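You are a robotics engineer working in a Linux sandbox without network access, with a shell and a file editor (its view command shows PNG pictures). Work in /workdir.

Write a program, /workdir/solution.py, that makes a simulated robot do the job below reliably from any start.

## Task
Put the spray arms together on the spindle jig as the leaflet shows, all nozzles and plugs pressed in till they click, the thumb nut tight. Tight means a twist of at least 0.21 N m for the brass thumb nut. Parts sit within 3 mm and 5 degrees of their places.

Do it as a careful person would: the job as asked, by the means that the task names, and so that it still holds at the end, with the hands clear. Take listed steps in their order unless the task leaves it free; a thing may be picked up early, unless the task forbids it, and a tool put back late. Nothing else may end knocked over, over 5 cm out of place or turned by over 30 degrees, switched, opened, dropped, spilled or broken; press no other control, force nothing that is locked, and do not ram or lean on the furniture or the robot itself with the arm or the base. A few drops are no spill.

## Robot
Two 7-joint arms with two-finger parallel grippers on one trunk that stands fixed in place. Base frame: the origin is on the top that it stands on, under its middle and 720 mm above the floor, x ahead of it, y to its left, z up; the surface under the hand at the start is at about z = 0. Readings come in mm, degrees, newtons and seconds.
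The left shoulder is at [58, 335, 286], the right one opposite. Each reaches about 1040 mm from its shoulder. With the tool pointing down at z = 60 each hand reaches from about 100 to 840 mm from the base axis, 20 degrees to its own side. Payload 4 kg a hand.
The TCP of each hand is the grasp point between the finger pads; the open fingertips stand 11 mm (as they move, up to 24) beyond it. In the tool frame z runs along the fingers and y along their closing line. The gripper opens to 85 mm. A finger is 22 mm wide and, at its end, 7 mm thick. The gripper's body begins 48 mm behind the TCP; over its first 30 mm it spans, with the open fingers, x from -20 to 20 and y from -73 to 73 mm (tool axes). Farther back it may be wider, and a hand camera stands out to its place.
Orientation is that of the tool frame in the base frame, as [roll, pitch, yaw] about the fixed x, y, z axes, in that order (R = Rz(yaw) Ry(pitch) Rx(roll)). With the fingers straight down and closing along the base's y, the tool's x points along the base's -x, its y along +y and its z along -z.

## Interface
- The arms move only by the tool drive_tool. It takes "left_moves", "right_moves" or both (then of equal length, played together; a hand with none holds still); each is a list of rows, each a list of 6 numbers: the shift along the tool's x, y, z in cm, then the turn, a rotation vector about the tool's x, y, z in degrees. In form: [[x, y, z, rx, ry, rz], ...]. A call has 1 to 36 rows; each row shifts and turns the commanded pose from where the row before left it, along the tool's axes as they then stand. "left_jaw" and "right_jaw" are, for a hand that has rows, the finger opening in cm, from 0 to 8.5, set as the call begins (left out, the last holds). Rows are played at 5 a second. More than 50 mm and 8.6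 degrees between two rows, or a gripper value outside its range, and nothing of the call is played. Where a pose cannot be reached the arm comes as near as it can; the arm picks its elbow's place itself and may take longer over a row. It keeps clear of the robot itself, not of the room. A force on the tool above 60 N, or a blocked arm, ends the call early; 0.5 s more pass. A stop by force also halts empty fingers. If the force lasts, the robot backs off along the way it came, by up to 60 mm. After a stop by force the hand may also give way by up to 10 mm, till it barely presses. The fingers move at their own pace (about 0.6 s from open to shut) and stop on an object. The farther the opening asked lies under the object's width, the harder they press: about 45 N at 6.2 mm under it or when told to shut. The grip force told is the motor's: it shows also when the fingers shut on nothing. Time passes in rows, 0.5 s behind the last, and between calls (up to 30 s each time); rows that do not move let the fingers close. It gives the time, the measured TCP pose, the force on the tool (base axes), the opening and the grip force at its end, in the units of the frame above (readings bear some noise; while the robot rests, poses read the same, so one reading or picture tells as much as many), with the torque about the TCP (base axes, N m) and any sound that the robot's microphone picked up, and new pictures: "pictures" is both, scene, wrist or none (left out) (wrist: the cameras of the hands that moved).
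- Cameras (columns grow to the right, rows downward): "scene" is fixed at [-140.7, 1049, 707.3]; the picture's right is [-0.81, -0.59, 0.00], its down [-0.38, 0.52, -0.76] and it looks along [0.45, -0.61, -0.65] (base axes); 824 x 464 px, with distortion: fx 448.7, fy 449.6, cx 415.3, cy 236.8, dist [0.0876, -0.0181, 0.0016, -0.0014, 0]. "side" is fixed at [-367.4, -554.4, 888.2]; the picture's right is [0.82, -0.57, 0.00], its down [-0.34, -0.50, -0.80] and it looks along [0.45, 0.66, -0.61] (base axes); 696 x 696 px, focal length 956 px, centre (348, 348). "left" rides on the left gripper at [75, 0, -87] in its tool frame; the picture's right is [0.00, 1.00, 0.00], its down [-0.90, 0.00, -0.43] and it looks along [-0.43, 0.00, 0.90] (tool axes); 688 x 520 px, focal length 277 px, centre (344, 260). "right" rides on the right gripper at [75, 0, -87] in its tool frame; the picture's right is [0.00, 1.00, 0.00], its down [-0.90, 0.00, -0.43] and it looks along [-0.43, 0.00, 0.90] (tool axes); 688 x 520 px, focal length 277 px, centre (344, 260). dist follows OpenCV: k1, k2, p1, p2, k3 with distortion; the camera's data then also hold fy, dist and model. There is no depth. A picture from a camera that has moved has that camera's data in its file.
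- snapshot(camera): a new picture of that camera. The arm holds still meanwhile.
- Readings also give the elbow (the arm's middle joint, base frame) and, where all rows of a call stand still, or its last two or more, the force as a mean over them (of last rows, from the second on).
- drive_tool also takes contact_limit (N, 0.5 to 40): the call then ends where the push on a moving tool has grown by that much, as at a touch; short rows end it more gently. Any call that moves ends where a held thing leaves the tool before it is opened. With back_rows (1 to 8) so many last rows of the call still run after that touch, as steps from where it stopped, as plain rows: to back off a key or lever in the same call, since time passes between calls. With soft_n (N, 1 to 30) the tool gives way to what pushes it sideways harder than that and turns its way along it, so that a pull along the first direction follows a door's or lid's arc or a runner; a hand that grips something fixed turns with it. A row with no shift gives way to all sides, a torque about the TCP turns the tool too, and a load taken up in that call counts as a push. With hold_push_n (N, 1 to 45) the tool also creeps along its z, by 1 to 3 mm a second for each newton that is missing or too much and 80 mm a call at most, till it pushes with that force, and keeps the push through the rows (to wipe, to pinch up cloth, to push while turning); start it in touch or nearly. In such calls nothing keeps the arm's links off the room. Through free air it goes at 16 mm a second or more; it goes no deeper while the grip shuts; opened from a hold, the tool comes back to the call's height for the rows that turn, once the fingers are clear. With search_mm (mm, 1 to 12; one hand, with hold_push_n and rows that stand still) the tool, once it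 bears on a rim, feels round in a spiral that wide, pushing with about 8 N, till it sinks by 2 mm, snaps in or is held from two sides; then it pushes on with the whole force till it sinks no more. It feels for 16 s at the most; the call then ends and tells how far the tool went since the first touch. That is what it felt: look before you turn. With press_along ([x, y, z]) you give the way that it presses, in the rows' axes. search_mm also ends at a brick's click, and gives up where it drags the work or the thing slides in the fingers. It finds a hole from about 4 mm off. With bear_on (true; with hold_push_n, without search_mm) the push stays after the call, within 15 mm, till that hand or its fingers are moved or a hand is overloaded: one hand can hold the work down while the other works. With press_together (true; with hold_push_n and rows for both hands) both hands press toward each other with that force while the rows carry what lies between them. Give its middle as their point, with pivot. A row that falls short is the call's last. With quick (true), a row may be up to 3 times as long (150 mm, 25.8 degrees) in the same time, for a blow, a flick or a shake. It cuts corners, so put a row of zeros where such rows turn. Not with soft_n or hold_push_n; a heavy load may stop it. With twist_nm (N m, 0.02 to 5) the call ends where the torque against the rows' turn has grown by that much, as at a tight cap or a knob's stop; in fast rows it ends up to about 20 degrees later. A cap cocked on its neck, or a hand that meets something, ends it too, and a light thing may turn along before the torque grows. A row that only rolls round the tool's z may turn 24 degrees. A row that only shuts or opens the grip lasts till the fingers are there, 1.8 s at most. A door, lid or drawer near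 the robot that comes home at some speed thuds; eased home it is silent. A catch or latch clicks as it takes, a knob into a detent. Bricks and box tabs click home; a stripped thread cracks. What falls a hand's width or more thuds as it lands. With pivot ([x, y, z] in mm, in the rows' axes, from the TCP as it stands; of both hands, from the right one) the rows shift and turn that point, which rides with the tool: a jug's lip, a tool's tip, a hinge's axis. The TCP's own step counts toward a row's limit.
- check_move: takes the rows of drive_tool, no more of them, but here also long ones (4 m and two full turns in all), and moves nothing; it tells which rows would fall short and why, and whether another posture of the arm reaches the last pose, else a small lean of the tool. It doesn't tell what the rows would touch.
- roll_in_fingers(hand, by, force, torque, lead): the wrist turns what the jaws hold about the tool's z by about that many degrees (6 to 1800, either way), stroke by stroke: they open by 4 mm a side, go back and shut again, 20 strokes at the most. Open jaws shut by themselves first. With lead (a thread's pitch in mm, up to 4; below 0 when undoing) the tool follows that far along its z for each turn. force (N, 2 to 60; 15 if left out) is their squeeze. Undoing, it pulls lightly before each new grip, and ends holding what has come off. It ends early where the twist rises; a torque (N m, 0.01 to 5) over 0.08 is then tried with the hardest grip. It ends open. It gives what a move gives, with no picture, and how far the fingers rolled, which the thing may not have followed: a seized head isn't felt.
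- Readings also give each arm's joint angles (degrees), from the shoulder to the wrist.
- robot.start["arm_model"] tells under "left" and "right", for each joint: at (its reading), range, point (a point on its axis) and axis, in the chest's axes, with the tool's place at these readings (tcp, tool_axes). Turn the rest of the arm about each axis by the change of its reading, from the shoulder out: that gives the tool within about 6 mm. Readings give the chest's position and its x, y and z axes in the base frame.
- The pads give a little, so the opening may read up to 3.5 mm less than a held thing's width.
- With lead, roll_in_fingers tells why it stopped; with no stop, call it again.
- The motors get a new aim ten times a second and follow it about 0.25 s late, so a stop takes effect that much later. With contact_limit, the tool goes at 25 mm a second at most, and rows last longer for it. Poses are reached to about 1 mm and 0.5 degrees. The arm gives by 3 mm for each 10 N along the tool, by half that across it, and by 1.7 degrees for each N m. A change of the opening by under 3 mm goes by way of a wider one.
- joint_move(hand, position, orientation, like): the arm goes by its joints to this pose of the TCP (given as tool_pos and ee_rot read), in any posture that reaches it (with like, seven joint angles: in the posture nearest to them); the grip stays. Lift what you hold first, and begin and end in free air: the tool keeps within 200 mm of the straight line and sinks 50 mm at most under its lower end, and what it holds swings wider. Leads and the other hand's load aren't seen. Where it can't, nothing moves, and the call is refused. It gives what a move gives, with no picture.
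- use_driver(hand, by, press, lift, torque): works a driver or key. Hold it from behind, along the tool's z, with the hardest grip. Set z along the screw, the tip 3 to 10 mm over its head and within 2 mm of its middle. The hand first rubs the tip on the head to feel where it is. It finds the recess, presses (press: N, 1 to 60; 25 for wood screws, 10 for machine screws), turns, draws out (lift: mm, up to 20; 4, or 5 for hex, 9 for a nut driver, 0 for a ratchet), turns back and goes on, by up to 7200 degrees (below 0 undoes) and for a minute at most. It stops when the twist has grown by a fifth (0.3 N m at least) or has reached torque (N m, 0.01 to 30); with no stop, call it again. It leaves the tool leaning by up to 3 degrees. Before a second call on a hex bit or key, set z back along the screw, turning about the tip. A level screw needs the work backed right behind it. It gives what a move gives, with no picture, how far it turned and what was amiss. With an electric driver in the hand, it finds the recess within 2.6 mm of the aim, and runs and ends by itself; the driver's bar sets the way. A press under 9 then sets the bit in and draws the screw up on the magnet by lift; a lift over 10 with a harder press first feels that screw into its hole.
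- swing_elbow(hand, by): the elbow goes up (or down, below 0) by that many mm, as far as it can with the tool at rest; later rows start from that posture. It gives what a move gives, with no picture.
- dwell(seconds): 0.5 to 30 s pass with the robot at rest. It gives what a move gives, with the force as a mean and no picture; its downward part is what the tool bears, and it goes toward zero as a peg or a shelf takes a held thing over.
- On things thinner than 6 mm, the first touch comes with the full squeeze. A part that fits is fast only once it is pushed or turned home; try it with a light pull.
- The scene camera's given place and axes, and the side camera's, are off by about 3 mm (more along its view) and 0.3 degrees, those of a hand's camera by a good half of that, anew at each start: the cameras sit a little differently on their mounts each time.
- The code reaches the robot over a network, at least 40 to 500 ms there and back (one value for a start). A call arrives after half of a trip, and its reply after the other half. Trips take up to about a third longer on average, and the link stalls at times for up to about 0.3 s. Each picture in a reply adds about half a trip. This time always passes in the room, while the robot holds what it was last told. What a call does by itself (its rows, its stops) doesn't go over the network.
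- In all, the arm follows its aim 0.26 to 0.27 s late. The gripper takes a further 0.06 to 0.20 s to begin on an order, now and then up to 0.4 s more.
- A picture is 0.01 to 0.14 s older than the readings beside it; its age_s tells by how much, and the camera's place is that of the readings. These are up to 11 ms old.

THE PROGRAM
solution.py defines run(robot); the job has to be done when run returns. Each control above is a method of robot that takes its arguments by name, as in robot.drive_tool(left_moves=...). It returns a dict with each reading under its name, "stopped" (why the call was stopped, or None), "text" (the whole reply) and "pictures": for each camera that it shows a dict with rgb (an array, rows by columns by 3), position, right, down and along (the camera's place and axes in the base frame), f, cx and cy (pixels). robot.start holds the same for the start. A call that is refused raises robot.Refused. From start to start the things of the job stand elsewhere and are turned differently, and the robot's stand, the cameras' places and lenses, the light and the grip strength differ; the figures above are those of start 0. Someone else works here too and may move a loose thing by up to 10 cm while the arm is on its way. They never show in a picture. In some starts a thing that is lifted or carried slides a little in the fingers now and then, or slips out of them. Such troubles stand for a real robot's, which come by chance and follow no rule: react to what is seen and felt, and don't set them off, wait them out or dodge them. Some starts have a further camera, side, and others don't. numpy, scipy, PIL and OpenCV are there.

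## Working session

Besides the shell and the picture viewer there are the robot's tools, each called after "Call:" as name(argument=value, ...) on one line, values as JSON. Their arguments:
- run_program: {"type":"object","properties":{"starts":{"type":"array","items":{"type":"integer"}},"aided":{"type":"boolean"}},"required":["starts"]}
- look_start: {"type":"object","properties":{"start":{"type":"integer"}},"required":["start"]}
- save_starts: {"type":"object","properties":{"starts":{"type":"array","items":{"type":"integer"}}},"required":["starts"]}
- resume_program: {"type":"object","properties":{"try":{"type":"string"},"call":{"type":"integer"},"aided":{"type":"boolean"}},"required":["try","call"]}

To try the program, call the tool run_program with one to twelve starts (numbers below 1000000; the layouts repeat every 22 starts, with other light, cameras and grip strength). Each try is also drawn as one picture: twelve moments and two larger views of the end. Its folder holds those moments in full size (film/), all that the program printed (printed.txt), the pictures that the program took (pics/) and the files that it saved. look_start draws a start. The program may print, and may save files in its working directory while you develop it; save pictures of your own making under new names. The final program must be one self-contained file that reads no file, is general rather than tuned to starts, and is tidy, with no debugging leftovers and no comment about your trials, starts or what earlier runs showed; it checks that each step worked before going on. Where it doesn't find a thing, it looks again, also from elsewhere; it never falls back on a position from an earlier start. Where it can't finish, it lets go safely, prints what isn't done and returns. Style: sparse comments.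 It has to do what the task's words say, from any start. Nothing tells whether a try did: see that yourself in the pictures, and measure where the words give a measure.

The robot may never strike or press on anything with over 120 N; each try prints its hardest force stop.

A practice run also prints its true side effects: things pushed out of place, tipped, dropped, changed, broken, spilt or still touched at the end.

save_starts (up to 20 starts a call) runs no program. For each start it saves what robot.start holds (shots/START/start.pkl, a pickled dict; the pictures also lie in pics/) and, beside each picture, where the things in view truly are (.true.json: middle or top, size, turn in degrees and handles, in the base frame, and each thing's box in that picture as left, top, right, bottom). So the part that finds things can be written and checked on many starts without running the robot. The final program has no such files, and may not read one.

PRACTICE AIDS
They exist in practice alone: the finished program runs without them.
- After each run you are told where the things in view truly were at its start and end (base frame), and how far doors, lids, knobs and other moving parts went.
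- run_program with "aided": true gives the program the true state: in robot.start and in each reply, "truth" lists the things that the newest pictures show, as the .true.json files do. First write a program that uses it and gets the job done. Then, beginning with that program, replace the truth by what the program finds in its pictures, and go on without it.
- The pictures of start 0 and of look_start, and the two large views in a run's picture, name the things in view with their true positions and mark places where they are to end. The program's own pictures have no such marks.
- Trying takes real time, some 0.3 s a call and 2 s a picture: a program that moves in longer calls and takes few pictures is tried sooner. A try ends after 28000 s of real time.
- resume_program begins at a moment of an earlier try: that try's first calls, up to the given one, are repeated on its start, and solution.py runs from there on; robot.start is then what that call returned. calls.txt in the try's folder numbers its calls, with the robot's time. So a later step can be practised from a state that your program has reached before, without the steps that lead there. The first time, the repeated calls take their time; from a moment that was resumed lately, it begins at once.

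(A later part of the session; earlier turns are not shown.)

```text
truly, at the start (base frame, mm): wash arm middle [262.0, 580.0, 9.0], turned 5.0 degrees; rinse arm middle [356.0, 162.0, 8.0], turned 1.0 degrees; bearing bush middle [144.0, 680.0, 6.0], turned 46.0 degrees; spacer sleeve middle [505.0, 621.0, 14.0], turned -163.0 degrees; thrust ring middle [83.0, 91.0, 5.0], turned -162.0 degrees; wash nozzle middle [470.0, 677.0, 12.0], turned 59.0 degrees; wash nozzle middle [555.0, 688.0, 12.0], turned 128.0 degrees; wash nozzle middle [515.0, 723.0, 12.0], turned -21.0 degrees; large end plug middle [258.0, 805.0, 12.0], turned 178.0 degrees; wash nozzle middle [96.0, 684.0, 12.0], turned 13.0 degrees; wash nozzle middle [430.0, 649.0, 12.0], turned -92.0 degrees; wash nozzle middle [321.0, 815.0, 12.0], turned 0.0 degrees; large end plug middle [372.0, 837.0, 12.0], turned -33.0 degrees; rinse nozzle middle [162.0, 195.0, 12.0], turned -4.0 degrees; small end plug middle [160.0, 362.0, 12.0], turned -148.0 degrees; small end plug middle [501.0, 8.0, 12.0], turned -159.0 degrees
truly, at the end (base frame, mm): wash arm middle [262.0, 580.0, 9.0], turned 5.0 degrees; rinse arm middle [356.0, 162.0, 8.0], turned 1.0 degrees; bearing bush middle [144.0, 680.0, 6.0], turned 46.0 degrees; spacer sleeve middle [505.0, 621.0, 14.0], turned -163.0 degrees; thrust ring middle [83.0, 91.0, 5.0], turned -162.0 degrees; wash nozzle middle [470.0, 677.0, 12.0], turned 59.0 degrees; wash nozzle middle [555.0, 688.0, 12.0], turned 128.0 degrees; wash nozzle middle [515.0, 723.0, 12.0], turned -21.0 degrees; large end plug middle [258.0, 805.0, 12.0], turned 178.0 degrees; wash nozzle middle [96.0, 684.0, 12.0], turned 13.0 degrees; wash nozzle middle [430.0, 649.0, 12.0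], turned -92.0 degrees; wash nozzle middle [321.0, 815.0, 12.0], turned 0.0 degrees; large end plug middle [372.0, 837.0, 12.0], turned -33.0 degrees; rinse nozzle middle [162.0, 195.0, 12.0], turned -4.0 degrees; small end plug middle [160.0, 362.0, 12.0], turned -148.0 degrees; small end plug middle [501.0, 8.0, 12.0], turned -159.0 degrees
right [400.  60. 300. -90. -10.] [0.  0.1 0.3] 13 [ 56.  24.  17.  78. -16.  72.  54.] [45. 24. -0. 78. -8. 71. 47.] [-17.  18.  -0.] 3.1 []
right [ 440. -140.  300.  -90.  -10.] [1.4 0.9 0. ] 6 [ 36.  14.  22.  93. -16.  71.  79.] [ 20.  14.  -0.  92. -10.  70.  73.] [-6. 24.  0.] 5.7 []
right [200. -90. 300. -90. -10.] [-3.3 -3.1 -1.3] 7 [ 60. -10.   6. 118.  -5.  64.  37.] [ 53.  -9.   0. 117.  -7.  64.  39.] [  7. -11.  -3.] 7.8 []
right [ 380. -420.  300. -120.    0.] [ 1.4  2.3 -0.1] 11 [ 22.   5.  41. 104.  -3.  73.  80.] [-16.   5.  -0. 103.  -0.  72.  76.] [ 9. 15.  2.] 10.6 []
left [130. 560. 300. -90. -10.] [ 0.5 -0.1  0.3] 13 [-26. -20.  29. 122.  16.  68. -41.] [-68. -16.  -0. 122.   4.  65. -23.] [-84.  49.  -8.] 13.8 []
left [140. 720. 300. -90. -10.] [1.2 0.4 0.3] 5 [-31.   8.  52. 103.  -5.  62.  -6.] [-77.   6.   0. 102.   3.  62. -14.] [40. -9. -2.] 16.1 []
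left [420. 700. 300. -90. -10.] [-4.2  2.  -1.6] 8 [-15.  27.  43.  80. -13.  72. -33.] [-41.  24.   0.  78.   8.  72. -51.] [ 61. -55. -13.] 19.1 []
left [440. 500. 300. -90. -10.] [ 2.4 -1.8  0.9] 6 [ 16.  15.  43.  94.  -1.  70. -64.] [-17.  13.   0.  94.  10.  71. -76.] [ 20. -51.  -3.] 21.6 []
left [380. 290. 300. -90. -10.] [-0.8 -0.3 -0.3] 7 [  45.    4.   31.  105.    8.   74. -106.] [  16.    5.    0.  104.   10.   74. -109.] [-4. -9. -2.] 23.6 []
left [ 160.   90.  300. -110.  -10.] [ 2.8 -2.9  2.6] 8 [  73.    1.   -0.  108.    6.   80. -145.] [  74.    1.    0.  108.    6.   79. -146.] [5. 2. 2.] 26.6 []

start 4: the program ran to its end; ended at 27 s after 10 calls; force stops 0; side effects: none; picture: runs/007_start4/film.png
truly, at the start (base frame, mm): wash arm middle [364.0, 497.0, 9.0], turned 2.0 degrees; rinse arm middle [342.0, 56.0, 8.0], turned -2.0 degrees; bearing bush middle [435.0, 574.0, 6.0], turned -75.0 degrees; spacer sleeve middle [308.0, 687.0, 14.0], turned -162.0 degrees; thrust ring middle [134.0, 14.0, 5.0], turned 34.0 degrees; wash nozzle middle [46.0, 589.0, 12.0], turned -94.0 degrees; wash nozzle middle [519.0, 552.0, 12.0], turned 102.0 degrees; wash nozzle middle [81.0, 445.0, 12.0], turned -40.0 degrees; large end plug middle [125.0, 710.0, 12.0], turned -130.0 degrees; wash nozzle middle [174.0, 377.0, 12.0], turned -112.0 degrees; wash nozzle middle [429.0, 693.0, 12.0], turned -3.0 degrees; wash nozzle middle [505.0, 601.0, 12.0], turned -60.0 degrees; large end plug middle [576.0, 537.0, 12.0], turned -142.0 degrees; rinse nozzle middle [184.0, 75.0, 12.0], turned 79.0 degrees; small end plug middle [79.0, -54.0, 12.0], turned 27.0 degrees; small end plug middle [398.0, 4.0, 12.0], turned -165.0 degrees
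truly, at the end (base frame, mm): wash arm middle [364.0, 497.0, 9.0], turned 2.0 degrees; rinse arm middle [342.0, 56.0, 8.0], turned -2.0 degrees; bearing bush middle [435.0, 574.0, 6.0], turned -75.0 degrees; spacer sleeve middle [308.0, 687.0, 14.0], turned -162.0 degrees; thrust ring middle [134.0, 14.0, 5.0], turned 34.0 degrees; wash nozzle middle [46.0, 589.0, 12.0], turned -94.0 degrees; wash nozzle middle [519.0, 552.0, 12.0], turned 102.0 degrees; wash nozzle middle [81.0, 445.0, 12.0], turned -40.0 degrees; large end plug middle [125.0, 710.0, 12.0], turned -130.0 degrees; wash nozzle middle [174.0, 377.0, 12.0], turned -112.0 degrees; wash nozzle middle [429.0, 693.0, 12.0], turned -3.0 degrees; wash nozzle middle [505.0, 601.0, 12.0], turned -60.0 degrees; large end plug middle [576.0, 537.0, 12.0], turned -142.0 degrees; rinse nozzle middle [184.0, 75.0, 12.0], turned 79.0 degrees; small end plug middle [79.0, -54.0, 12.0], turned 27.0 degrees; small end plug middle [398.0, 4.0, 12.0], turned -165.0 degrees
right [400.  60. 300. -90. -10.] [-0.2  0.1 -0.7] 13 [ 55.  24.  16.  79. -15.  72.  54.] [45. 24. -0. 78. -8. 71. 47.] [-19.  17.   0.] 3.1 []
right [ 440. -140.  300.  -90.  -10.] [-0.1  0.1 -0.2] 6 [ 36.  14.  21.  93. -16.  72.  79.] [ 20.  14.  -0.  92. -10.  70.  73.] [-7. 25. -4.] 5.7 []
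right [200. -90. 300. -90. -10.] [ 1.1 -1.5 -1. ] 7 [ 59.  -9.   5. 117.  -6.  64.  39.] [ 53.  -9.   0. 117.  -7.  64.  39.] [ 7. -8. -1.] 7.9 []
right [ 380. -420.  300. -120.    0.] [ 1.5 -0.2 -0.2] 11 [ 21.   5.  41. 104.  -3.  72.  81.] [-16.   5.  -0. 103.  -0.  72.  76.] [ 8. 17. -1.] 10.7 []
left [130. 560. 300. -90. -10.] [ 0.   0.1 -0.5] 13 [ -8. -25.  38. 123.  23.  71. -52.] [-68. -16.  -0. 122.   4.  65. -23.] [-128.   89.  -23.] 13.8 []
left [140. 720. 300. -90. -10.] [1.  0.7 0.1] 5 [-15.  14.  76. 103. -14.  64.   5.] [-77.   6.   0. 102.   3.  62. -14.] [ 90. -12. -10.] 16.4 []
left [420. 700. 300. -90. -10.] [-2.   0.4  2.2] 8 [ -4.  34.  67.  80. -28.  77. -21.] [-41.  24.   0.  78.   8.  72. -51.] [111. -89. -39.] 19.4 []
left [440. 500. 300. -90. -10.] [ 1.3 -0.2 -1.3] 6 [ 36.  27.  80.  95. -20.  73. -44.] [-17.  13.   0.  94.  10.  71. -76.] [  72. -136.  -38.] 22.0 []
left [380. 290. 300. -90. -10.] [ 0.1 -2.5 -4. ] 7 [ 86.  28. 100. 106. -18.  77. -72.] [  16.    5.    0.  104.   10.   74. -109.] [ -11. -189.  -49.] 24.0 []
left [ 160.   90.  300. -110.  -10.] [ 1.3 -0.5  2.2] 8 [140.  44. 120. 110. -28.  94. -84.] [  74.    1.    0.  108.    6.   79. -146.] [-218. -197. -121.] 27.0 []

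start 5: the program ran to its end; ended at 28 s after 10 calls; force stops 0; side effects: none; picture: runs/007_start5/film.png
truly, at the start (base frame, mm): wash arm middle [345.0, 512.0, 9.0], turned 1.0 degrees; rinse arm middle [353.0, 73.0, 8.0], turned -2.0 degrees; bearing bush middle [574.0, 627.0, 6.0], turned 165.0 degrees; spacer sleeve middle [510.0, 713.0, 14.0], turned -49.0 degrees; thrust ring middle [108.0, -78.0, 5.0], turned -138.0 degrees; wash nozzle middle [285.0, 717.0, 12.0], turned -78.0 degrees; wash nozzle middle [143.0, 459.0, 12.0], turned 67.0 degrees; wash nozzle middle [55.0, 459.0, 12.0], turned -14.0 degrees; large end plug middle [121.0, 628.0, 12.0], turned -155.0 degrees; wash nozzle middle [332.0, 704.0, 12.0], turned -68.0 degrees; wash nozzle middle [112.0, 579.0, 12.0], turned 14.0 degrees; wash nozzle middle [126.0, 674.0, 12.0], turned -31.0 degrees; large end plug middle [495.0, 589.0, 12.0], turned -40.0 degrees; rinse nozzle middle [560.0, -93.0, 12.0], turned -95.0 degrees; small end plug middle [275.0, 11.0, 12.0], turned 35.0 degrees; small end plug middle [404.0, -42.0, 12.0], turned 86.0 degrees
truly, at the end (base frame, mm): wash arm middle [345.0, 512.0, 9.0], turned 1.0 degrees; rinse arm middle [353.0, 73.0, 8.0], turned -2.0 degrees; bearing bush middle [574.0, 627.0, 6.0], turned 165.0 degrees; spacer sleeve middle [510.0, 713.0, 14.0], turned -49.0 degrees; thrust ring middle [108.0, -78.0, 5.0], turned -138.0 degrees; wash nozzle middle [285.0, 717.0, 12.0], turned -78.0 degrees; wash nozzle middle [143.0, 459.0, 12.0], turned 67.0 degrees; wash nozzle middle [55.0, 459.0, 12.0], turned -14.0 degrees; large end plug middle [121.0, 628.0, 12.0], turned -155.0 degrees; wash nozzle middle [332.0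, 704.0, 12.0], turned -68.0 degrees; wash nozzle middle [112.0, 579.0, 12.0], turned 14.0 degrees; wash nozzle middle [126.0, 674.0, 12.0], turned -31.0 degrees; large end plug middle [495.0, 589.0, 12.0], turned -40.0 degrees; rinse nozzle middle [560.0, -93.0, 12.0], turned -95.0 degrees; small end plug middle [275.0, 11.0, 12.0], turned 35.0 degrees; small end plug middle [404.0, -42.0, 12.0], turned 86.0 degrees
right [400.  60. 300. -90. -10.] [ 0.1 -0.8 -1. ] 13 [ 58.  24.  21.  79. -17.  72.  55.] [45. 24. -0. 78. -8. 71. 47.] [-27.  27.  -3.] 3.2 []
right [ 440. -140.  300.  -90.  -10.] [ 2.5  1.8 -0.4] 6 [ 39.  15.  26.  92. -17.  72.  80.] [ 20.  14.  -0.  92. -10.  70.  73.] [-3. 32. -2.] 5.3 []
right [200. -90. 300. -90. -10.] [-0.3 -3.8  0.9] 7 [ 63. -10.   9. 118.  -5.  64.  37.] [ 53.  -9.   0. 117.  -7.  64.  39.] [ 15. -14.  -3.] 7.7 []
right [ 380. -420.  300. -120.    0.] [-2.3  3.2 -3.3] 10 [ 26.   4.  45. 105.  -3.  72.  80.] [-16.   5.  -0. 103.  -0.  72.  76.] [ 2. 19. -0.] 11.2 []
left [130. 560. 300. -90. -10.] [ 1.1 -0.3 -0.9] 13 [-70. -16.  -1. 122.   4.  64. -23.] [-68. -16.  -0. 122.   4.  65. -23.] [-1.  1. -2.] 14.5 []
left [140. 720. 300. -90. -10.] [-4.1 -0.7  0.6] 5 [-71.   6.   7. 102.   2.  62. -13.] [-77.   6.   0. 102.   3.  62. -14.] [ 1. -3. -3.] 16.5 []
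left [420. 700. 300. -90. -10.] [-0.2  1.  -0.1] 8 [-43.  24.  -2.  78.   9.  72. -51.] [-41.  24.   0.  78.   8.  72. -51.] [-3.  8.  2.] 19.7 []
left [440. 500. 300. -90. -10.] [ 3.  -1.8  2.8] 6 [-23.  14.  -8.  92.  12.  72. -78.] [-17.  13.   0.  94.  10.  71. -76.] [-1. 16.  2.] 22.4 []
left [380. 290. 300. -90. -10.] [-2.1  2.9 -3.1] 7 [  -1.    5.  -18.  104.   12.   74. -111.] [  16.    5.    0.  104.   10.   74. -109.] [ 0. 16. -1.] 24.7 []
left [ 160.   90.  300. -110.  -10.] [ 0.9 -2.1 -2.9] 9 [  33.    3.  -43.  107.    8.   79. -148.] [  74.    1.    0.  108.    6.   79. -146.] [21.  1. -0.] 27.4 []

start 6: the program ran to its end; ended at 25 s after 10 calls; force stops 0; side effects: none; picture: runs/007_start6/film.png
truly, at the start (base frame, mm): wash arm middle [350.0, 492.0, 9.0], turned -2.0 degrees; rinse arm middle [350.0, 52.0, 8.0], turned 2.0 degrees; bearing bush middle [225.0, 716.0, 6.0], turned -128.0 degrees; spacer sleeve middle [73.0, 564.0, 14.0], turned 110.0 degrees; thrust ring middle [385.0, -16.0, 5.0], turned 120.0 degrees; wash nozzle middle [292.0, 731.0, 12.0], turned 110.0 degrees; wash nozzle middle [122.0, 399.0, 12.0], turned -51.0 degrees; wash nozzle middle [474.0, 587.0, 12.0], turned 125.0 degrees; large end plug middle [181.0, 359.0, 12.0], turned 1.0 degrees; wash nozzle middle [420.0, 694.0, 12.0], turned 106.0 degrees; wash nozzle middle [496.0, 629.0, 12.0], turned 8.0 degrees; wash nozzle middle [567.0, 518.0, 12.0], turned 16.0 degrees; large end plug middle [284.0, 685.0, 12.0], turned 88.0 degrees; rinse nozzle middle [109.0, 136.0, 12.0], turned -74.0 degrees; small end plug middle [513.0, 19.0, 12.0], turned 22.0 degrees; small end plug middle [55.0, 156.0, 12.0], turned 27.0 degrees
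truly, at the end (base frame, mm): wash arm middle [350.0, 492.0, 9.0], turned -2.0 degrees; rinse arm middle [350.0, 52.0, 8.0], turned 2.0 degrees; bearing bush middle [225.0, 716.0, 6.0], turned -128.0 degrees; spacer sleeve middle [73.0, 564.0, 14.0], turned 110.0 degrees; thrust ring middle [385.0, -16.0, 5.0], turned 120.0 degrees; wash nozzle middle [292.0, 731.0, 12.0], turned 110.0 degrees; wash nozzle middle [122.0, 399.0, 12.0], turned -51.0 degrees; wash nozzle middle [474.0, 587.0, 12.0], turned 125.0 degrees; large end plug middle [181.0, 359.0, 12.0], turned 1.0 degrees; wash nozzle middle [420.0, 694.0, 12.0], turned 106.0 degrees; wash nozzle middle [496.0, 629.0, 12.0], turned 8.0 degrees; wash nozzle middle [567.0, 518.0, 12.0], turned 16.0 degrees; large end plug middle [284.0, 685.0, 12.0], turned 88.0 degrees; rinse nozzle middle [109.0, 136.0, 12.0], turned -74.0 degrees; small end plug middle [513.0, 19.0, 12.0], turned 22.0 degrees; small end plug middle [55.0, 156.0, 12.0], turned 27.0 degrees
right [400.  60. 300. -90. -10.] [-0.3  0.1  0.4] 13 [ 54.  24.  15.  78. -14.  73.  53.] [45. 24. -0. 78. -8. 71. 47.] [-18.  17.   0.] 3.0 []
right [ 440. -140.  300.  -90.  -10.] [-0.7 -0.8 -0.5] 6 [ 35.  14.  20.  94. -16.  71.  79.] [ 20.  14.  -0.  92. -10.  70.  73.] [-9. 23. -0.] 4.8 []
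right [200. -90. 300. -90. -10.] [ 0.   0.7 -0.4] 7 [ 54.  -9.   1. 117.  -6.  64.  39.] [ 53.  -9.   0. 117.  -7.  64.  39.] [ 6. -3.  2.] 6.8 []
right [ 380. -420.  300. -120.    0.] [ 0.4  0.4 -1.9] 11 [ 23.   5.  43. 105.  -4.  72.  81.] [-16.   5.  -0. 103.  -0.  72.  76.] [ 6. 16. -1.] 9.4 []
left [130. 560. 300. -90. -10.] [ 0.  -0.5 -0.9] 13 [ -3. -26.  40. 123.  25.  72. -55.] [-68. -16.  -0. 122.   4.  65. -23.] [-142.  101.  -23.] 12.4 []
left [140. 720. 300. -90. -10.] [-0.1 -0.4  0.6] 5 [ 38. -19.  98. 103.  26.  67. -37.] [-77.   6.   0. 102.   3.  62. -14.] [-107.   48.  -20.] 14.4 []
left [420. 700. 300. -90. -10.] [-1.   1.6 -0.4] 8 [102. -34. 119.  80.  39.  80. -73.] [-41.  24.   0.  78.   8.  72. -51.] [-70. 109. -32.] 17.2 []
left [440. 500. 300. -90. -10.] [-0.8 -0.7  0.6] 6 [114. -22. 115.  95.  30.  77. -94.] [-17.  13.   0.  94.  10.  71. -76.] [-18. 105. -17.] 19.6 []
left [380. 290. 300. -90. -10.] [ 0.1  0.6 -0.1] 7 [ 130.  -10.  108.  105.   19.   76. -118.] [  16.    5.    0.  104.   10.   74. -109.] [18. 47. -3.] 21.6 []
left [ 160.   90.  300. -110.  -10.] [ 0.9 -1.6  0.2] 9 [ 147.   -2.   72.  110.    8.   79. -147.] [  74.    1.    0.  108.    6.   79. -146.] [17.  4. -0.] 25.1 []

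start 7: the program ran to its end; ended at 26 s after 10 calls; force stops 0; side effects: none; picture: runs/007_start7/film.png
truly, at the start (base frame, mm): wash arm middle [207.0, 506.0, 9.0], turned 177.0 degrees; rinse arm middle [331.0, 56.0, 8.0], turned 1.0 degrees; bearing bush middle [609.0, 632.0, 6.0], turned -177.0 degrees; spacer sleeve middle [470.0, 580.0, 14.0], turned -170.0 degrees; thrust ring middle [443.0, -19.0, 5.0], turned -77.0 degrees; wash nozzle middle [212.0, 717.0, 12.0], turned -142.0 degrees; wash nozzle middle [165.0, 587.0, 12.0], turned 55.0 degrees; wash nozzle middle [106.0, 383.0, 12.0], turned 3.0 degrees; large end plug middle [534.0, 572.0, 12.0], turned 69.0 degrees; wash nozzle middle [170.0, 270.0, 12.0], turned 49.0 degrees; wash nozzle middle [499.0, 642.0, 12.0], turned -66.0 degrees; wash nozzle middle [341.0, 705.0, 12.0], turned 153.0 degrees; large end plug middle [663.0, 510.0, 12.0], turned -74.0 degrees; rinse nozzle middle [137.0, 163.0, 12.0], turned -8.0 degrees; small end plug middle [53.0, -129.0, 12.0], turned 147.0 degrees; small end plug middle [135.0, 43.0, 12.0], turned -94.0 degrees
truly, at the end (base frame, mm): wash arm middle [207.0, 506.0, 9.0], turned 177.0 degrees; rinse arm middle [331.0, 56.0, 8.0], turned 1.0 degrees; bearing bush middle [609.0, 632.0, 6.0], turned -177.0 degrees; spacer sleeve middle [470.0, 580.0, 14.0], turned -170.0 degrees; thrust ring middle [443.0, -19.0, 5.0], turned -77.0 degrees; wash nozzle middle [212.0, 717.0, 12.0], turned -142.0 degrees; wash nozzle middle [165.0, 587.0, 12.0], turned 55.0 degrees; wash nozzle middle [106.0, 383.0, 12.0], turned 3.0 degrees; large end plug middle [534.0, 572.0, 12.0], turned 69.0 degrees; wash nozzle middle [170.0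, 270.0, 12.0], turned 49.0 degrees; wash nozzle middle [499.0, 642.0, 12.0], turned -66.0 degrees; wash nozzle middle [341.0, 705.0, 12.0], turned 153.0 degrees; large end plug middle [663.0, 510.0, 12.0], turned -74.0 degrees; rinse nozzle middle [137.0, 163.0, 12.0], turned -8.0 degrees; small end plug middle [53.0, -129.0, 12.0], turned 147.0 degrees; small end plug middle [135.0, 43.0, 12.0], turned -94.0 degrees
right [400.  60. 300. -90. -10.] [-0.4  0.6 -0.2] 13 [ 54.  24.  15.  79. -14.  72.  53.] [45. 24. -0. 78. -8. 71. 47.] [-18.  16.   2.] 3.1 []
right [ 440. -140.  300.  -90.  -10.] [1.  3.1 0.2] 6 [ 35.  14.  20.  93. -15.  72.  78.] [ 20.  14.  -0.  92. -10.  70.  73.] [-5. 19. -2.] 5.7 []
right [200. -90. 300. -90. -10.] [-0.3 -2.9  2. ] 7 [ 57. -10.   4. 117.  -6.  65.  39.] [ 53.  -9.   0. 117.  -7.  64.  39.] [ 2. -9.  1.] 7.9 []
right [ 380. -420.  300. -120.    0.] [-2.4 -3.2 -1.6] 11 [ 19.   4.  39. 105.  -3.  72.  81.] [-16.   5.  -0. 103.  -0.  72.  76.] [ 3. 12. -2.] 10.8 []
left [130. 560. 300. -90. -10.] [0.  0.3 0. ] 13 [-14. -22.  35. 122.  21.  70. -48.] [-68. -16.  -0. 122.   4.  65. -23.] [-115.   71.  -14.] 13.9 []
left [140. 720. 300. -90. -10.] [0.4 2.5 1.9] 5 [-21.  11.  67. 103. -11.  64.   0.] [-77.   6.   0. 102.   3.  62. -14.] [67. -7. -4.] 15.9 []
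left [420. 700. 300. -90. -10.] [-5.5 -1.8 -1.9] 8 [ -7.  31.  58.  81. -22.  74. -26.] [-41.  24.   0.  78.   8.  72. -51.] [ 87. -77. -25.] 18.9 []
left [440. 500. 300. -90. -10.] [ 3.4  0.3 -1.1] 6 [ 30.  21.  65.  94. -11.  71. -54.] [-17.  13.   0.  94.  10.  71. -76.] [ 47. -99. -19.] 21.6 []
left [380. 290. 300. -90. -10.] [-1.4 -1.8  0.7] 7 [  79.    7.   70.  105.    3.   73. -100.] [  16.    5.    0.  104.   10.   74. -109.] [-14. -47.  -2.] 23.6 []
left [ 160.   90.  300. -110.  -10.] [ 0.2 -0.1  2.3] 8 [ 114.   -1.   41.  109.    6.   80. -146.] [  74.    1.    0.  108.    6.   79. -146.] [6. 3. 0.] 26.0 []

start 9: the program ran to its end; ended at 25 s after 10 calls; force stops 0; side effects: none; picture: runs/007_start9/film.png
truly, at the start (base frame, mm): wash arm middle [251.0, 470.0, 9.0], turned 1.0 degrees; rinse arm middle [272.0, 52.0, 8.0], turned 2.0 degrees; bearing bush middle [570.0, 672.0, 6.0], turned -104.0 degrees; spacer sleeve middle [493.0, 559.0, 14.0], turned 22.0 degrees; thrust ring middle [530.0, -7.0, 5.0], turned 117.0 degrees; wash nozzle middle [373.0, 630.0, 12.0], turned -173.0 degrees; wash nozzle middle [26.0, 543.0, 12.0], turned -103.0 degrees; wash nozzle middle [396.0, 700.0, 12.0], turned -23.0 degrees; large end plug middle [265.0, 727.0, 12.0], turned 0.0 degrees; wash nozzle middle [121.0, 677.0, 12.0], turned 70.0 degrees; wash nozzle middle [370.0, 557.0, 12.0], turned 98.0 degrees; wash nozzle middle [29.0, 642.0, 12.0], turned -103.0 degrees; large end plug middle [435.0, 546.0, 12.0], turned -50.0 degrees; rinse nozzle middle [472.0, 25.0, 12.0], turned -136.0 degrees; small end plug middle [377.0, -29.0, 12.0], turned 0.0 degrees; small end plug middle [450.0, -48.0, 12.0], turned -36.0 degrees
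truly, at the end (base frame, mm): wash arm middle [251.0, 470.0, 9.0], turned 1.0 degrees; rinse arm middle [272.0, 52.0, 8.0], turned 2.0 degrees; bearing bush middle [570.0, 672.0, 6.0], turned -104.0 degrees; spacer sleeve middle [493.0, 559.0, 14.0], turned 22.0 degrees; thrust ring middle [530.0, -7.0, 5.0], turned 117.0 degrees; wash nozzle middle [373.0, 630.0, 12.0], turned -173.0 degrees; wash nozzle middle [26.0, 543.0, 12.0], turned -103.0 degrees; wash nozzle middle [396.0, 700.0, 12.0], turned -23.0 degrees; large end plug middle [265.0, 727.0, 12.0], turned 0.0 degrees; wash nozzle middle [121.0, 677.0, 12.0], turned 70.0 degrees; wash nozzle middle [370.0, 557.0, 12.0], turned 98.0 degrees; wash nozzle middle [29.0, 642.0, 12.0], turned -103.0 degrees; large end plug middle [435.0, 546.0, 12.0], turned -50.0 degrees; rinse nozzle middle [472.0, 25.0, 12.0], turned -136.0 degrees; small end plug middle [377.0, -29.0, 12.0], turned 0.0 degrees; small end plug middle [450.0, -48.0, 12.0], turned -36.0 degrees
right [400.  60. 300. -90. -10.] [ 0.2  0.1 -0.5] 13 [ 54.  24.  16.  79. -15.  72.  53.] [45. 24. -0. 78. -8. 71. 47.] [-16.  18.   4.] 3.0 []
right [ 440. -140.  300.  -90.  -10.] [ 0.2 -2.1  0. ] 6 [ 35.  14.  21.  93. -15.  72.  79.] [ 20.  14.  -0.  92. -10.  70.  73.] [-11.  19.  -1.] 5.5 []
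right [200. -90. 300. -90. -10.] [0.5 2.2 1.9] 7 [ 55.  -9.   1. 116.  -6.  64.  38.] [ 53.  -9.   0. 117.  -7.  64.  39.] [ 7. -6.  3.] 7.3 []
right [ 380. -420.  300. -120.    0.] [-1.3 -0.4 -2.4] 11 [ 23.   5.  42. 104.  -3.  72.  81.] [-16.   5.  -0. 103.  -0.  72.  76.] [ 9. 19.  2.] 10.2 []
left [130. 560. 300. -90. -10.] [ 0.6  0.3 -1.3] 13 [-27. -19.  28. 122.  16.  67. -41.] [-68. -16.  -0. 122.   4.  65. -23.] [-84.  47.  -7.] 13.2 []
left [140. 720. 300. -90. -10.] [ 2.4 -1.2  0.9] 5 [-32.   7.  50. 103.  -5.  62.  -6.] [-77.   6.   0. 102.   3.  62. -14.] [ 31. -10.  -4.] 15.4 []
left [420. 700. 300. -90. -10.] [-4.3 -1.2  0.1] 8 [-16.  27.  42.  80. -12.  72. -34.] [-41.  24.   0.  78.   8.  72. -51.] [ 53. -53.  -6.] 18.2 []
left [440. 500. 300. -90. -10.] [0.4 1.7 0.6] 6 [ 15.  15.  43.  94.  -2.  70. -64.] [-17.  13.   0.  94.  10.  71. -76.] [ 21. -52.  -3.] 20.6 []
left [380. 290. 300. -90. -10.] [-0.1  1.9  0.8] 7 [  44.    4.   30.  105.    8.   74. -106.] [  16.    5.    0.  104.   10.   74. -109.] [-5. -8. -1.] 22.5 []
left [ 160.   90.  300. -110.  -10.] [ 0.8 -1.2  2. ] 9 [  74.    1.   -0.  108.    6.   80. -146.] [  74.    1.    0.  108.    6.   79. -146.] [ 5.  1. -0.] 24.8 []

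start 11: the program ran to its end; ended at 26 s after 10 calls; force stops 0; side effects: none; picture: runs/007_start11/film.png
truly, at the start (base frame, mm): wash arm middle [311.0, 589.0, 9.0], turned 2.0 degrees; rinse arm middle [350.0, 141.0, 8.0], turned 0.0 degrees; bearing bush middle [331.0, 807.0, 6.0], turned 35.0 degrees; spacer sleeve middle [536.0, 787.0, 14.0], turned -133.0 degrees; thrust ring middle [172.0, 136.0, 5.0], turned -85.0 degrees; wash nozzle middle [141.0, 805.0, 12.0], turned 25.0 degrees; wash nozzle middle [576.0, 694.0, 12.0], turned -158.0 degrees; wash nozzle middle [174.0, 526.0, 12.0], turned -61.0 degrees; large end plug middle [52.0, 609.0, 12.0], turned 20.0 degrees; wash nozzle middle [506.0, 676.0, 12.0], turned -144.0 degrees; wash nozzle middle [83.0, 772.0, 12.0], turned -112.0 degrees; wash nozzle middle [477.0, 839.0, 12.0], turned 144.0 degrees; large end plug middle [425.0, 720.0, 12.0], turned 149.0 degrees; rinse nozzle middle [545.0, 126.0, 12.0], turned 68.0 degrees; small end plug middle [493.0, 18.0, 12.0], turned -148.0 degrees; small end plug middle [166.0, 256.0, 12.0], turned 96.0 degrees
truly, at the end (base frame, mm): wash arm middle [311.0, 589.0, 9.0], turned 2.0 degrees; rinse arm middle [350.0, 141.0, 8.0], turned 0.0 degrees; bearing bush middle [331.0, 807.0, 6.0], turned 35.0 degrees; spacer sleeve middle [536.0, 787.0, 14.0], turned -133.0 degrees; thrust ring middle [172.0, 136.0, 5.0], turned -85.0 degrees; wash nozzle middle [141.0, 805.0, 12.0], turned 25.0 degrees; wash nozzle middle [576.0, 694.0, 12.0], turned -158.0 degrees; wash nozzle middle [174.0, 526.0, 12.0], turned -61.0 degrees; large end plug middle [52.0, 609.0, 12.0], turned 20.0 degrees; wash nozzle middle [506.0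, 676.0, 12.0], turned -144.0 degrees; wash nozzle middle [83.0, 772.0, 12.0], turned -112.0 degrees; wash nozzle middle [477.0, 839.0, 12.0], turned 144.0 degrees; large end plug middle [425.0, 720.0, 12.0], turned 149.0 degrees; rinse nozzle middle [545.0, 126.0, 12.0], turned 68.0 degrees; small end plug middle [493.0, 18.0, 12.0], turned -148.0 degrees; small end plug middle [166.0, 256.0, 12.0], turned 96.0 degrees
right [400.  60. 300. -90. -10.] [ 0.  -0.1  0.8] 13 [ 57.  24.  20.  78. -17.  73.  55.] [45. 24. -0. 78. -8. 71. 47.] [-19.  22.  -2.] 3.1 []
right [ 440. -140.  300.  -90.  -10.] [1.3 0.  0.8] 6 [ 38.  14.  24.  93. -16.  71.  80.] [ 20.  14.  -0.  92. -10.  70.  73.] [-11.  23.  -4.] 4.9 []
right [200. -90. 300. -90. -10.] [-2.1 -0.6 -0.8] 7 [ 62. -10.   8. 117.  -5.  64.  37.] [ 53.  -9.   0. 117.  -7.  64.  39.] [ 11. -10.   3.] 7.1 []
right [ 380. -420.  300. -120.    0.] [ 1.5 -0.4 -0.9] 11 [ 23.   5.  43. 104.  -4.  73.  81.] [-16.   5.  -0. 103.  -0.  72.  76.] [10. 18. -0.] 9.9 []
left [130. 560. 300. -90. -10.] [ 0.1 -0.5  0.3] 13 [-32. -19.  25. 122.  14.  67. -38.] [-68. -16.  -0. 122.   4.  65. -23.] [-74.  42.  -4.] 13.1 []
left [140. 720. 300. -90. -10.] [1.  0.3 0.3] 5 [-37.   7.  46. 103.  -4.  62.  -7.] [-77.   6.   0. 102.   3.  62. -14.] [31. -6. -1.] 15.4 []
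left [420. 700. 300. -90. -10.] [-1.8  0.9  0.2] 8 [-18.  26.  37.  79. -10.  72. -36.] [-41.  24.   0.  78.   8.  72. -51.] [ 47. -50.  -8.] 18.4 []
left [440. 500. 300. -90. -10.] [ 0.3 -0.6 -0.6] 6 [ 10.  14.  35.  95.   1.  69. -67.] [-17.  13.   0.  94.  10.  71. -76.] [ 13. -40.  -6.] 21.0 []
left [380. 290. 300. -90. -10.] [ 0.8  0.2 -0.1] 7 [  37.    5.   23.  104.    8.   74. -107.] [  16.    5.    0.  104.   10.   74. -109.] [-3. -4. -1.] 23.1 []
left [ 160.   90.  300. -110.  -10.] [0.4 0.4 2.2] 9 [  67.    0.   -7.  108.    6.   80. -145.] [  74.    1.    0.  108.    6.   79. -146.] [ 4.  2. -0.] 25.6 []

start 12: the program ran to its end; ended at 26 s after 10 calls; force stops 0; side effects: none; picture: runs/007_start12/film.png
truly, at the start (base frame, mm): wash arm middle [339.0, 608.0, 9.0], turned -4.0 degrees; rinse arm middle [319.0, 169.0, 8.0], turned 3.0 degrees; bearing bush middle [593.0, 630.0, 6.0], turned -12.0 degrees; spacer sleeve middle [540.0, 640.0, 14.0], turned -55.0 degrees; thrust ring middle [582.0, 30.0, 5.0], turned -39.0 degrees; wash nozzle middle [231.0, 808.0, 12.0], turned 106.0 degrees; wash nozzle middle [345.0, 807.0, 12.0], turned -73.0 degrees; wash nozzle middle [67.0, 677.0, 12.0], turned 132.0 degrees; large end plug middle [414.0, 823.0, 12.0], turned -16.0 degrees; wash nozzle middle [126.0, 679.0, 12.0], turned -135.0 degrees; wash nozzle middle [622.0, 728.0, 12.0], turned 114.0 degrees; wash nozzle middle [123.0, 453.0, 12.0], turned 115.0 degrees; large end plug middle [426.0, 764.0, 12.0], turned -22.0 degrees; rinse nozzle middle [420.0, 113.0, 12.0], turned 88.0 degrees; small end plug middle [491.0, 75.0, 12.0], turned -26.0 degrees; small end plug middle [168.0, 66.0, 12.0], turned 135.0 degrees
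truly, at the end (base frame, mm): wash arm middle [339.0, 608.0, 9.0], turned -4.0 degrees; rinse arm middle [319.0, 169.0, 8.0], turned 3.0 degrees; bearing bush middle [593.0, 630.0, 6.0], turned -12.0 degrees; spacer sleeve middle [540.0, 640.0, 14.0], turned -55.0 degrees; thrust ring middle [582.0, 30.0, 5.0], turned -39.0 degrees; wash nozzle middle [231.0, 808.0, 12.0], turned 106.0 degrees; wash nozzle middle [345.0, 807.0, 12.0], turned -73.0 degrees; wash nozzle middle [67.0, 677.0, 12.0], turned 132.0 degrees; large end plug middle [414.0, 823.0, 12.0], turned -16.0 degrees; wash nozzle middle [126.0, 679.0, 12.0], turned -135.0 degrees; wash nozzle middle [622.0, 728.0, 12.0], turned 114.0 degrees; wash nozzle middle [123.0, 453.0, 12.0], turned 115.0 degrees; large end plug middle [426.0, 764.0, 12.0], turned -22.0 degrees; rinse nozzle middle [420.0, 113.0, 12.0], turned 88.0 degrees; small end plug middle [491.0, 75.0, 12.0], turned -26.0 degrees; small end plug middle [168.0, 66.0, 12.0], turned 135.0 degrees
right [400.  60. 300. -90. -10.] [-0.6  1.3 -0.4] 13 [ 56.  24.  17.  79. -15.  72.  53.] [45. 24. -0. 78. -8. 71. 47.] [-22.  21.  -2.] 3.2 []
right [ 440. -140.  300.  -90.  -10.] [-1.8 -1.4 -1.9] 6 [ 36.  14.  22.  94. -16.  72.  80.] [ 20.  14.  -0.  92. -10.  70.  73.] [-8. 24. -2.] 5.2 []
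right [200. -90. 300. -90. -10.] [ 1.  -2.3  1.4] 7 [ 56.  -9.   3. 117.  -6.  65.  39.] [ 53.  -9.   0. 117.  -7.  64.  39.] [ 7. -5.  1.] 7.7 []
right [ 380. -420.  300. -120.    0.] [ 3.8  2.3 -1.8] 11 [ 24.   5.  44. 104.  -4.  72.  81.] [-16.   5.  -0. 103.  -0.  72.  76.] [ 9. 22. -3.] 10.9 []
left [130. 560. 300. -90. -10.] [-0.2 -0.7  0.8] 13 [-16. -22.  34. 122.  20.  70. -46.] [-68. -16.  -0. 122.   4.  65. -23.] [-108.   71.  -13.] 14.2 []
left [140. 720. 300. -90. -10.] [0.2 3.6 1.7] 5 [-21.  10.  66. 103. -10.  63.  -1.] [-77.   6.   0. 102.   3.  62. -14.] [64. -7. -6.] 16.3 []
left [420. 700. 300. -90. -10.] [-2.9 -3.2 -2.2] 8 [ -8.  30.  56.  81. -20.  73. -28.] [-41.  24.   0.  78.   8.  72. -51.] [ 83. -78. -23.] 18.9 []
left [440. 500. 300. -90. -10.] [-1.   1.1  1.5] 6 [ 28.  19.  62.  95.  -9.  71. -55.] [-17.  13.   0.  94.  10.  71. -76.] [ 36. -85. -12.] 20.9 []
left [380. 290. 300. -90. -10.] [ 0.7 -1.6  0.8] 7 [  71.    6.   62.  105.    4.   73. -101.] [  16.    5.    0.  104.   10.   74. -109.] [-10. -34.  -5.] 23.2 []
left [ 160.   90.  300. -110.  -10.] [2.4 1.5 2.5] 8 [ 102.   -0.   29.  109.    6.   80. -145.] [  74.    1.    0.  108.    6.   79. -146.] [5. 2. 0.] 25.8 []

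start 21: the program ran to its end; ended at 23 s after 10 calls; force stops 0; side effects: none; picture: runs/007_start21/film.png
truly, at the start (base frame, mm): wash arm middle [288.0, 542.0, 9.0], turned -1.0 degrees; rinse arm middle [275.0, 85.0, 8.0], turned -2.0 degrees; bearing bush middle [384.0, 644.0, 6.0], turned 65.0 degrees; spacer sleeve middle [467.0, 771.0, 14.0], turned 104.0 degrees; thrust ring middle [492.0, 63.0, 5.0], turned -70.0 degrees; wash nozzle middle [-18.0, 427.0, 12.0], turned 110.0 degrees; wash nozzle middle [98.0, 581.0, 12.0], turned 100.0 degrees; wash nozzle middle [279.0, 761.0, 12.0], turned 70.0 degrees; large end plug middle [389.0, 749.0, 12.0], turned -28.0 degrees; wash nozzle middle [247.0, 706.0, 16.0], turned 0.0 degrees; wash nozzle middle [101.0, 510.0, 12.0], turned -106.0 degrees; wash nozzle middle [603.0, 698.0, 12.0], turned -164.0 degrees; large end plug middle [531.0, 646.0, 12.0], turned 25.0 degrees; rinse nozzle middle [131.0, 228.0, 12.0], turned -69.0 degrees; small end plug middle [78.0, 247.0, 12.0], turned -29.0 degrees; small end plug middle [-26.0, 138.0, 12.0], turned 142.0 degrees
truly, at the end (base frame, mm): wash arm middle [288.0, 542.0, 9.0], turned -1.0 degrees; rinse arm middle [275.0, 85.0, 8.0], turned -2.0 degrees; bearing bush middle [384.0, 644.0, 6.0], turned 65.0 degrees; spacer sleeve middle [467.0, 771.0, 14.0], turned 104.0 degrees; thrust ring middle [492.0, 63.0, 5.0], turned -70.0 degrees; wash nozzle middle [-18.0, 427.0, 12.0], turned 110.0 degrees; wash nozzle middle [98.0, 581.0, 12.0], turned 100.0 degrees; wash nozzle middle [279.0, 761.0, 12.0], turned 70.0 degrees; large end plug middle [389.0, 749.0, 12.0], turned -28.0 degrees; wash nozzle middle [247.0,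 706.0, 16.0], turned 0.0 degrees; wash nozzle middle [101.0, 510.0, 12.0], turned -106.0 degrees; wash nozzle middle [603.0, 698.0, 12.0], turned -164.0 degrees; large end plug middle [531.0, 646.0, 12.0], turned 25.0 degrees; rinse nozzle middle [131.0, 228.0, 12.0], turned -69.0 degrees; small end plug middle [78.0, 247.0, 12.0], turned -29.0 degrees; small end plug middle [-26.0, 138.0, 12.0], turned 142.0 degrees
right [400.  60. 300. -90. -10.] [0.  0.  0.3] 13 [ 55.  24.  17.  78. -15.  72.  53.] [45. 24. -0. 78. -8. 71. 47.] [-19.  19.  -2.] 3.0 []
right [ 440. -140.  300.  -90.  -10.] [1.1 0.5 0.5] 6 [ 36.  14.  21.  93. -16.  72.  79.] [ 20.  14.  -0.  92. -10.  70.  73.] [-10.  26.  -2.] 5.5 []
right [200. -90. 300. -90. -10.] [-0.3  0.1 -0.8] 7 [ 59.  -9.   5. 117.  -5.  64.  38.] [ 53.  -9.   0. 117.  -7.  64.  39.] [ 9. -7. -2.] 7.4 []
right [ 380. -420.  300. -120.    0.] [-0.1 -1.4 -0.1] 11 [ 21.   5.  40. 104.  -3.  73.  80.] [-16.   5.  -0. 103.  -0.  72.  76.] [ 7. 15.  0.] 10.1 []
left [130. 560. 300. -90. -10.] [-0.1  0.3 -0.4] 13 [-46. -17.  16. 122.  10.  66. -32.] [-68. -16.  -0. 122.   4.  65. -23.] [-49.  20.  -1.] 13.2 []
left [140. 720. 300. -90. -10.] [ 0.2  0.6 -1.1] 5 [-50.   7.  30. 103.  -2.  62. -10.] [-77.   6.   0. 102.   3.  62. -14.] [16. -2. -0.] 14.8 []
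left [420. 700. 300. -90. -10.] [1.  1.9 0.4] 8 [-28.  25.  20.  78.  -2.  72. -43.] [-41.  24.   0.  78.   8.  72. -51.] [ 24. -24.  -4.] 17.1 []
left [440. 500. 300. -90. -10.] [-0.4 -1.3  0.5] 6 [ -4.  13.  17.  94.   6.  70. -72.] [-17.  13.   0.  94.  10.  71. -76.] [  2. -15.  -1.] 18.9 []
left [380. 290. 300. -90. -10.] [-0.6  0.2  0.8] 7 [  20.    5.    4.  104.   10.   75. -109.] [  16.    5.    0.  104.   10.   74. -109.] [ 2.  6. -1.] 20.9 []
left [ 160.   90.  300. -110.  -10.] [-0.7 -0.3  1.1] 8 [  50.    1.  -24.  108.    7.   80. -146.] [  74.    1.    0.  108.    6.   79. -146.] [ 8.  1. -0.] 23.2 []
```

```bash
cd /workdir/runs; ls; cat 007_start0/printed.txt | cut -c1-250; grep -h "reach\|no path" 0*/printed.txt | grep -v "^go\|TEXT\|stopped" | cut -c1-300| head
```

```text
003_start0
004_start0
005_start0
006_start0
007_start0
007_start1
007_start11
007_start12
007_start2
007_start21
007_start3
007_start4
007_start5
007_start6
007_start7
007_start9
right [400.  60. 300. -90. -10.] [0.  0.4 0.1] 13 [ 55.  24.  16.  78. -15.  72.  53.] [45. 24. -0. 78. -8. 71. 47.] [-19.  17.   2.] 3.3 []
right [ 440. -140.  300.  -90.  -10.] [ 1.9  2.7 -0.8] 6 [ 36.  15.  20.  93. -16.  72.  79.] [ 20.  14.  -0.  92. -10.  70.  73.] [-5. 22. -3.] 6.2 []
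right [200. -90. 300. -90. -10.] [-1.5 -3.1 -1.5] 7 [ 58. -10.   4. 118.  -6.  64.  39.] [ 53.  -9.   0. 117.  -7.  64.  39.] [ 7. -8.  3.] 8.6 []
right [ 380. -420.  300. -120.    0.] [ 0.8 -1.5  1.1] 11 [ 20.   5.  40. 104.  -4.  73.  81.] [-16.   5.  -0. 103.  -0.  72.  76.] [10. 15. -1.] 11.7 []
left [130. 560. 300. -90. -10.] [-0.7 -1.1 -1.3] 13 [-37. -18.  22. 122.  13.  66. -36.] [-68. -16.  -0. 122.   4.  65. -23.] [-65.  30.  -7.] 15.0 []
left [140. 720. 300. -90. -10.] [-1.   0.1  2.1] 5 [-42.   7.  39. 103.  -3.  62.  -8.] [-77.   6.   0. 102.   3.  62. -14.] [22. -4. -1.] 17.6 []
left [420. 700. 300. -90. -10.] [ 0.6 -0.2 -1.4] 8 [-22.  26.  31.  79.  -7.  71. -39.] [-41.  24.   0.  78.   8.  72. -51.] [ 41. -42.  -5.] 20.9 []
left [440. 500. 300. -90. -10.] [-4.  -0.9  1.1] 6 [  5.  13.  28.  95.   4.  70. -69.] [-17.  13.   0.  94.  10.  71. -76.] [  5. -32.  -0.] 22.9 []
left [380. 290. 300. -90. -10.] [0.2 1.6 0.3] 6 [  29.    4.   15.  104.    9.   74. -107.] [  16.    5.    0.  104.   10.   74. -109.] [-2. -2. -2.] 25.2 []
left [ 160.   90.  300. -110.  -10.] [0.2 2.3 0.7] 9 [  59.    1.  -15.  108.    6.   80. -146.] [  74.    1.    0.  108.    6.   79. -146.] [ 4.  2. -0.] 28.1 []
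```

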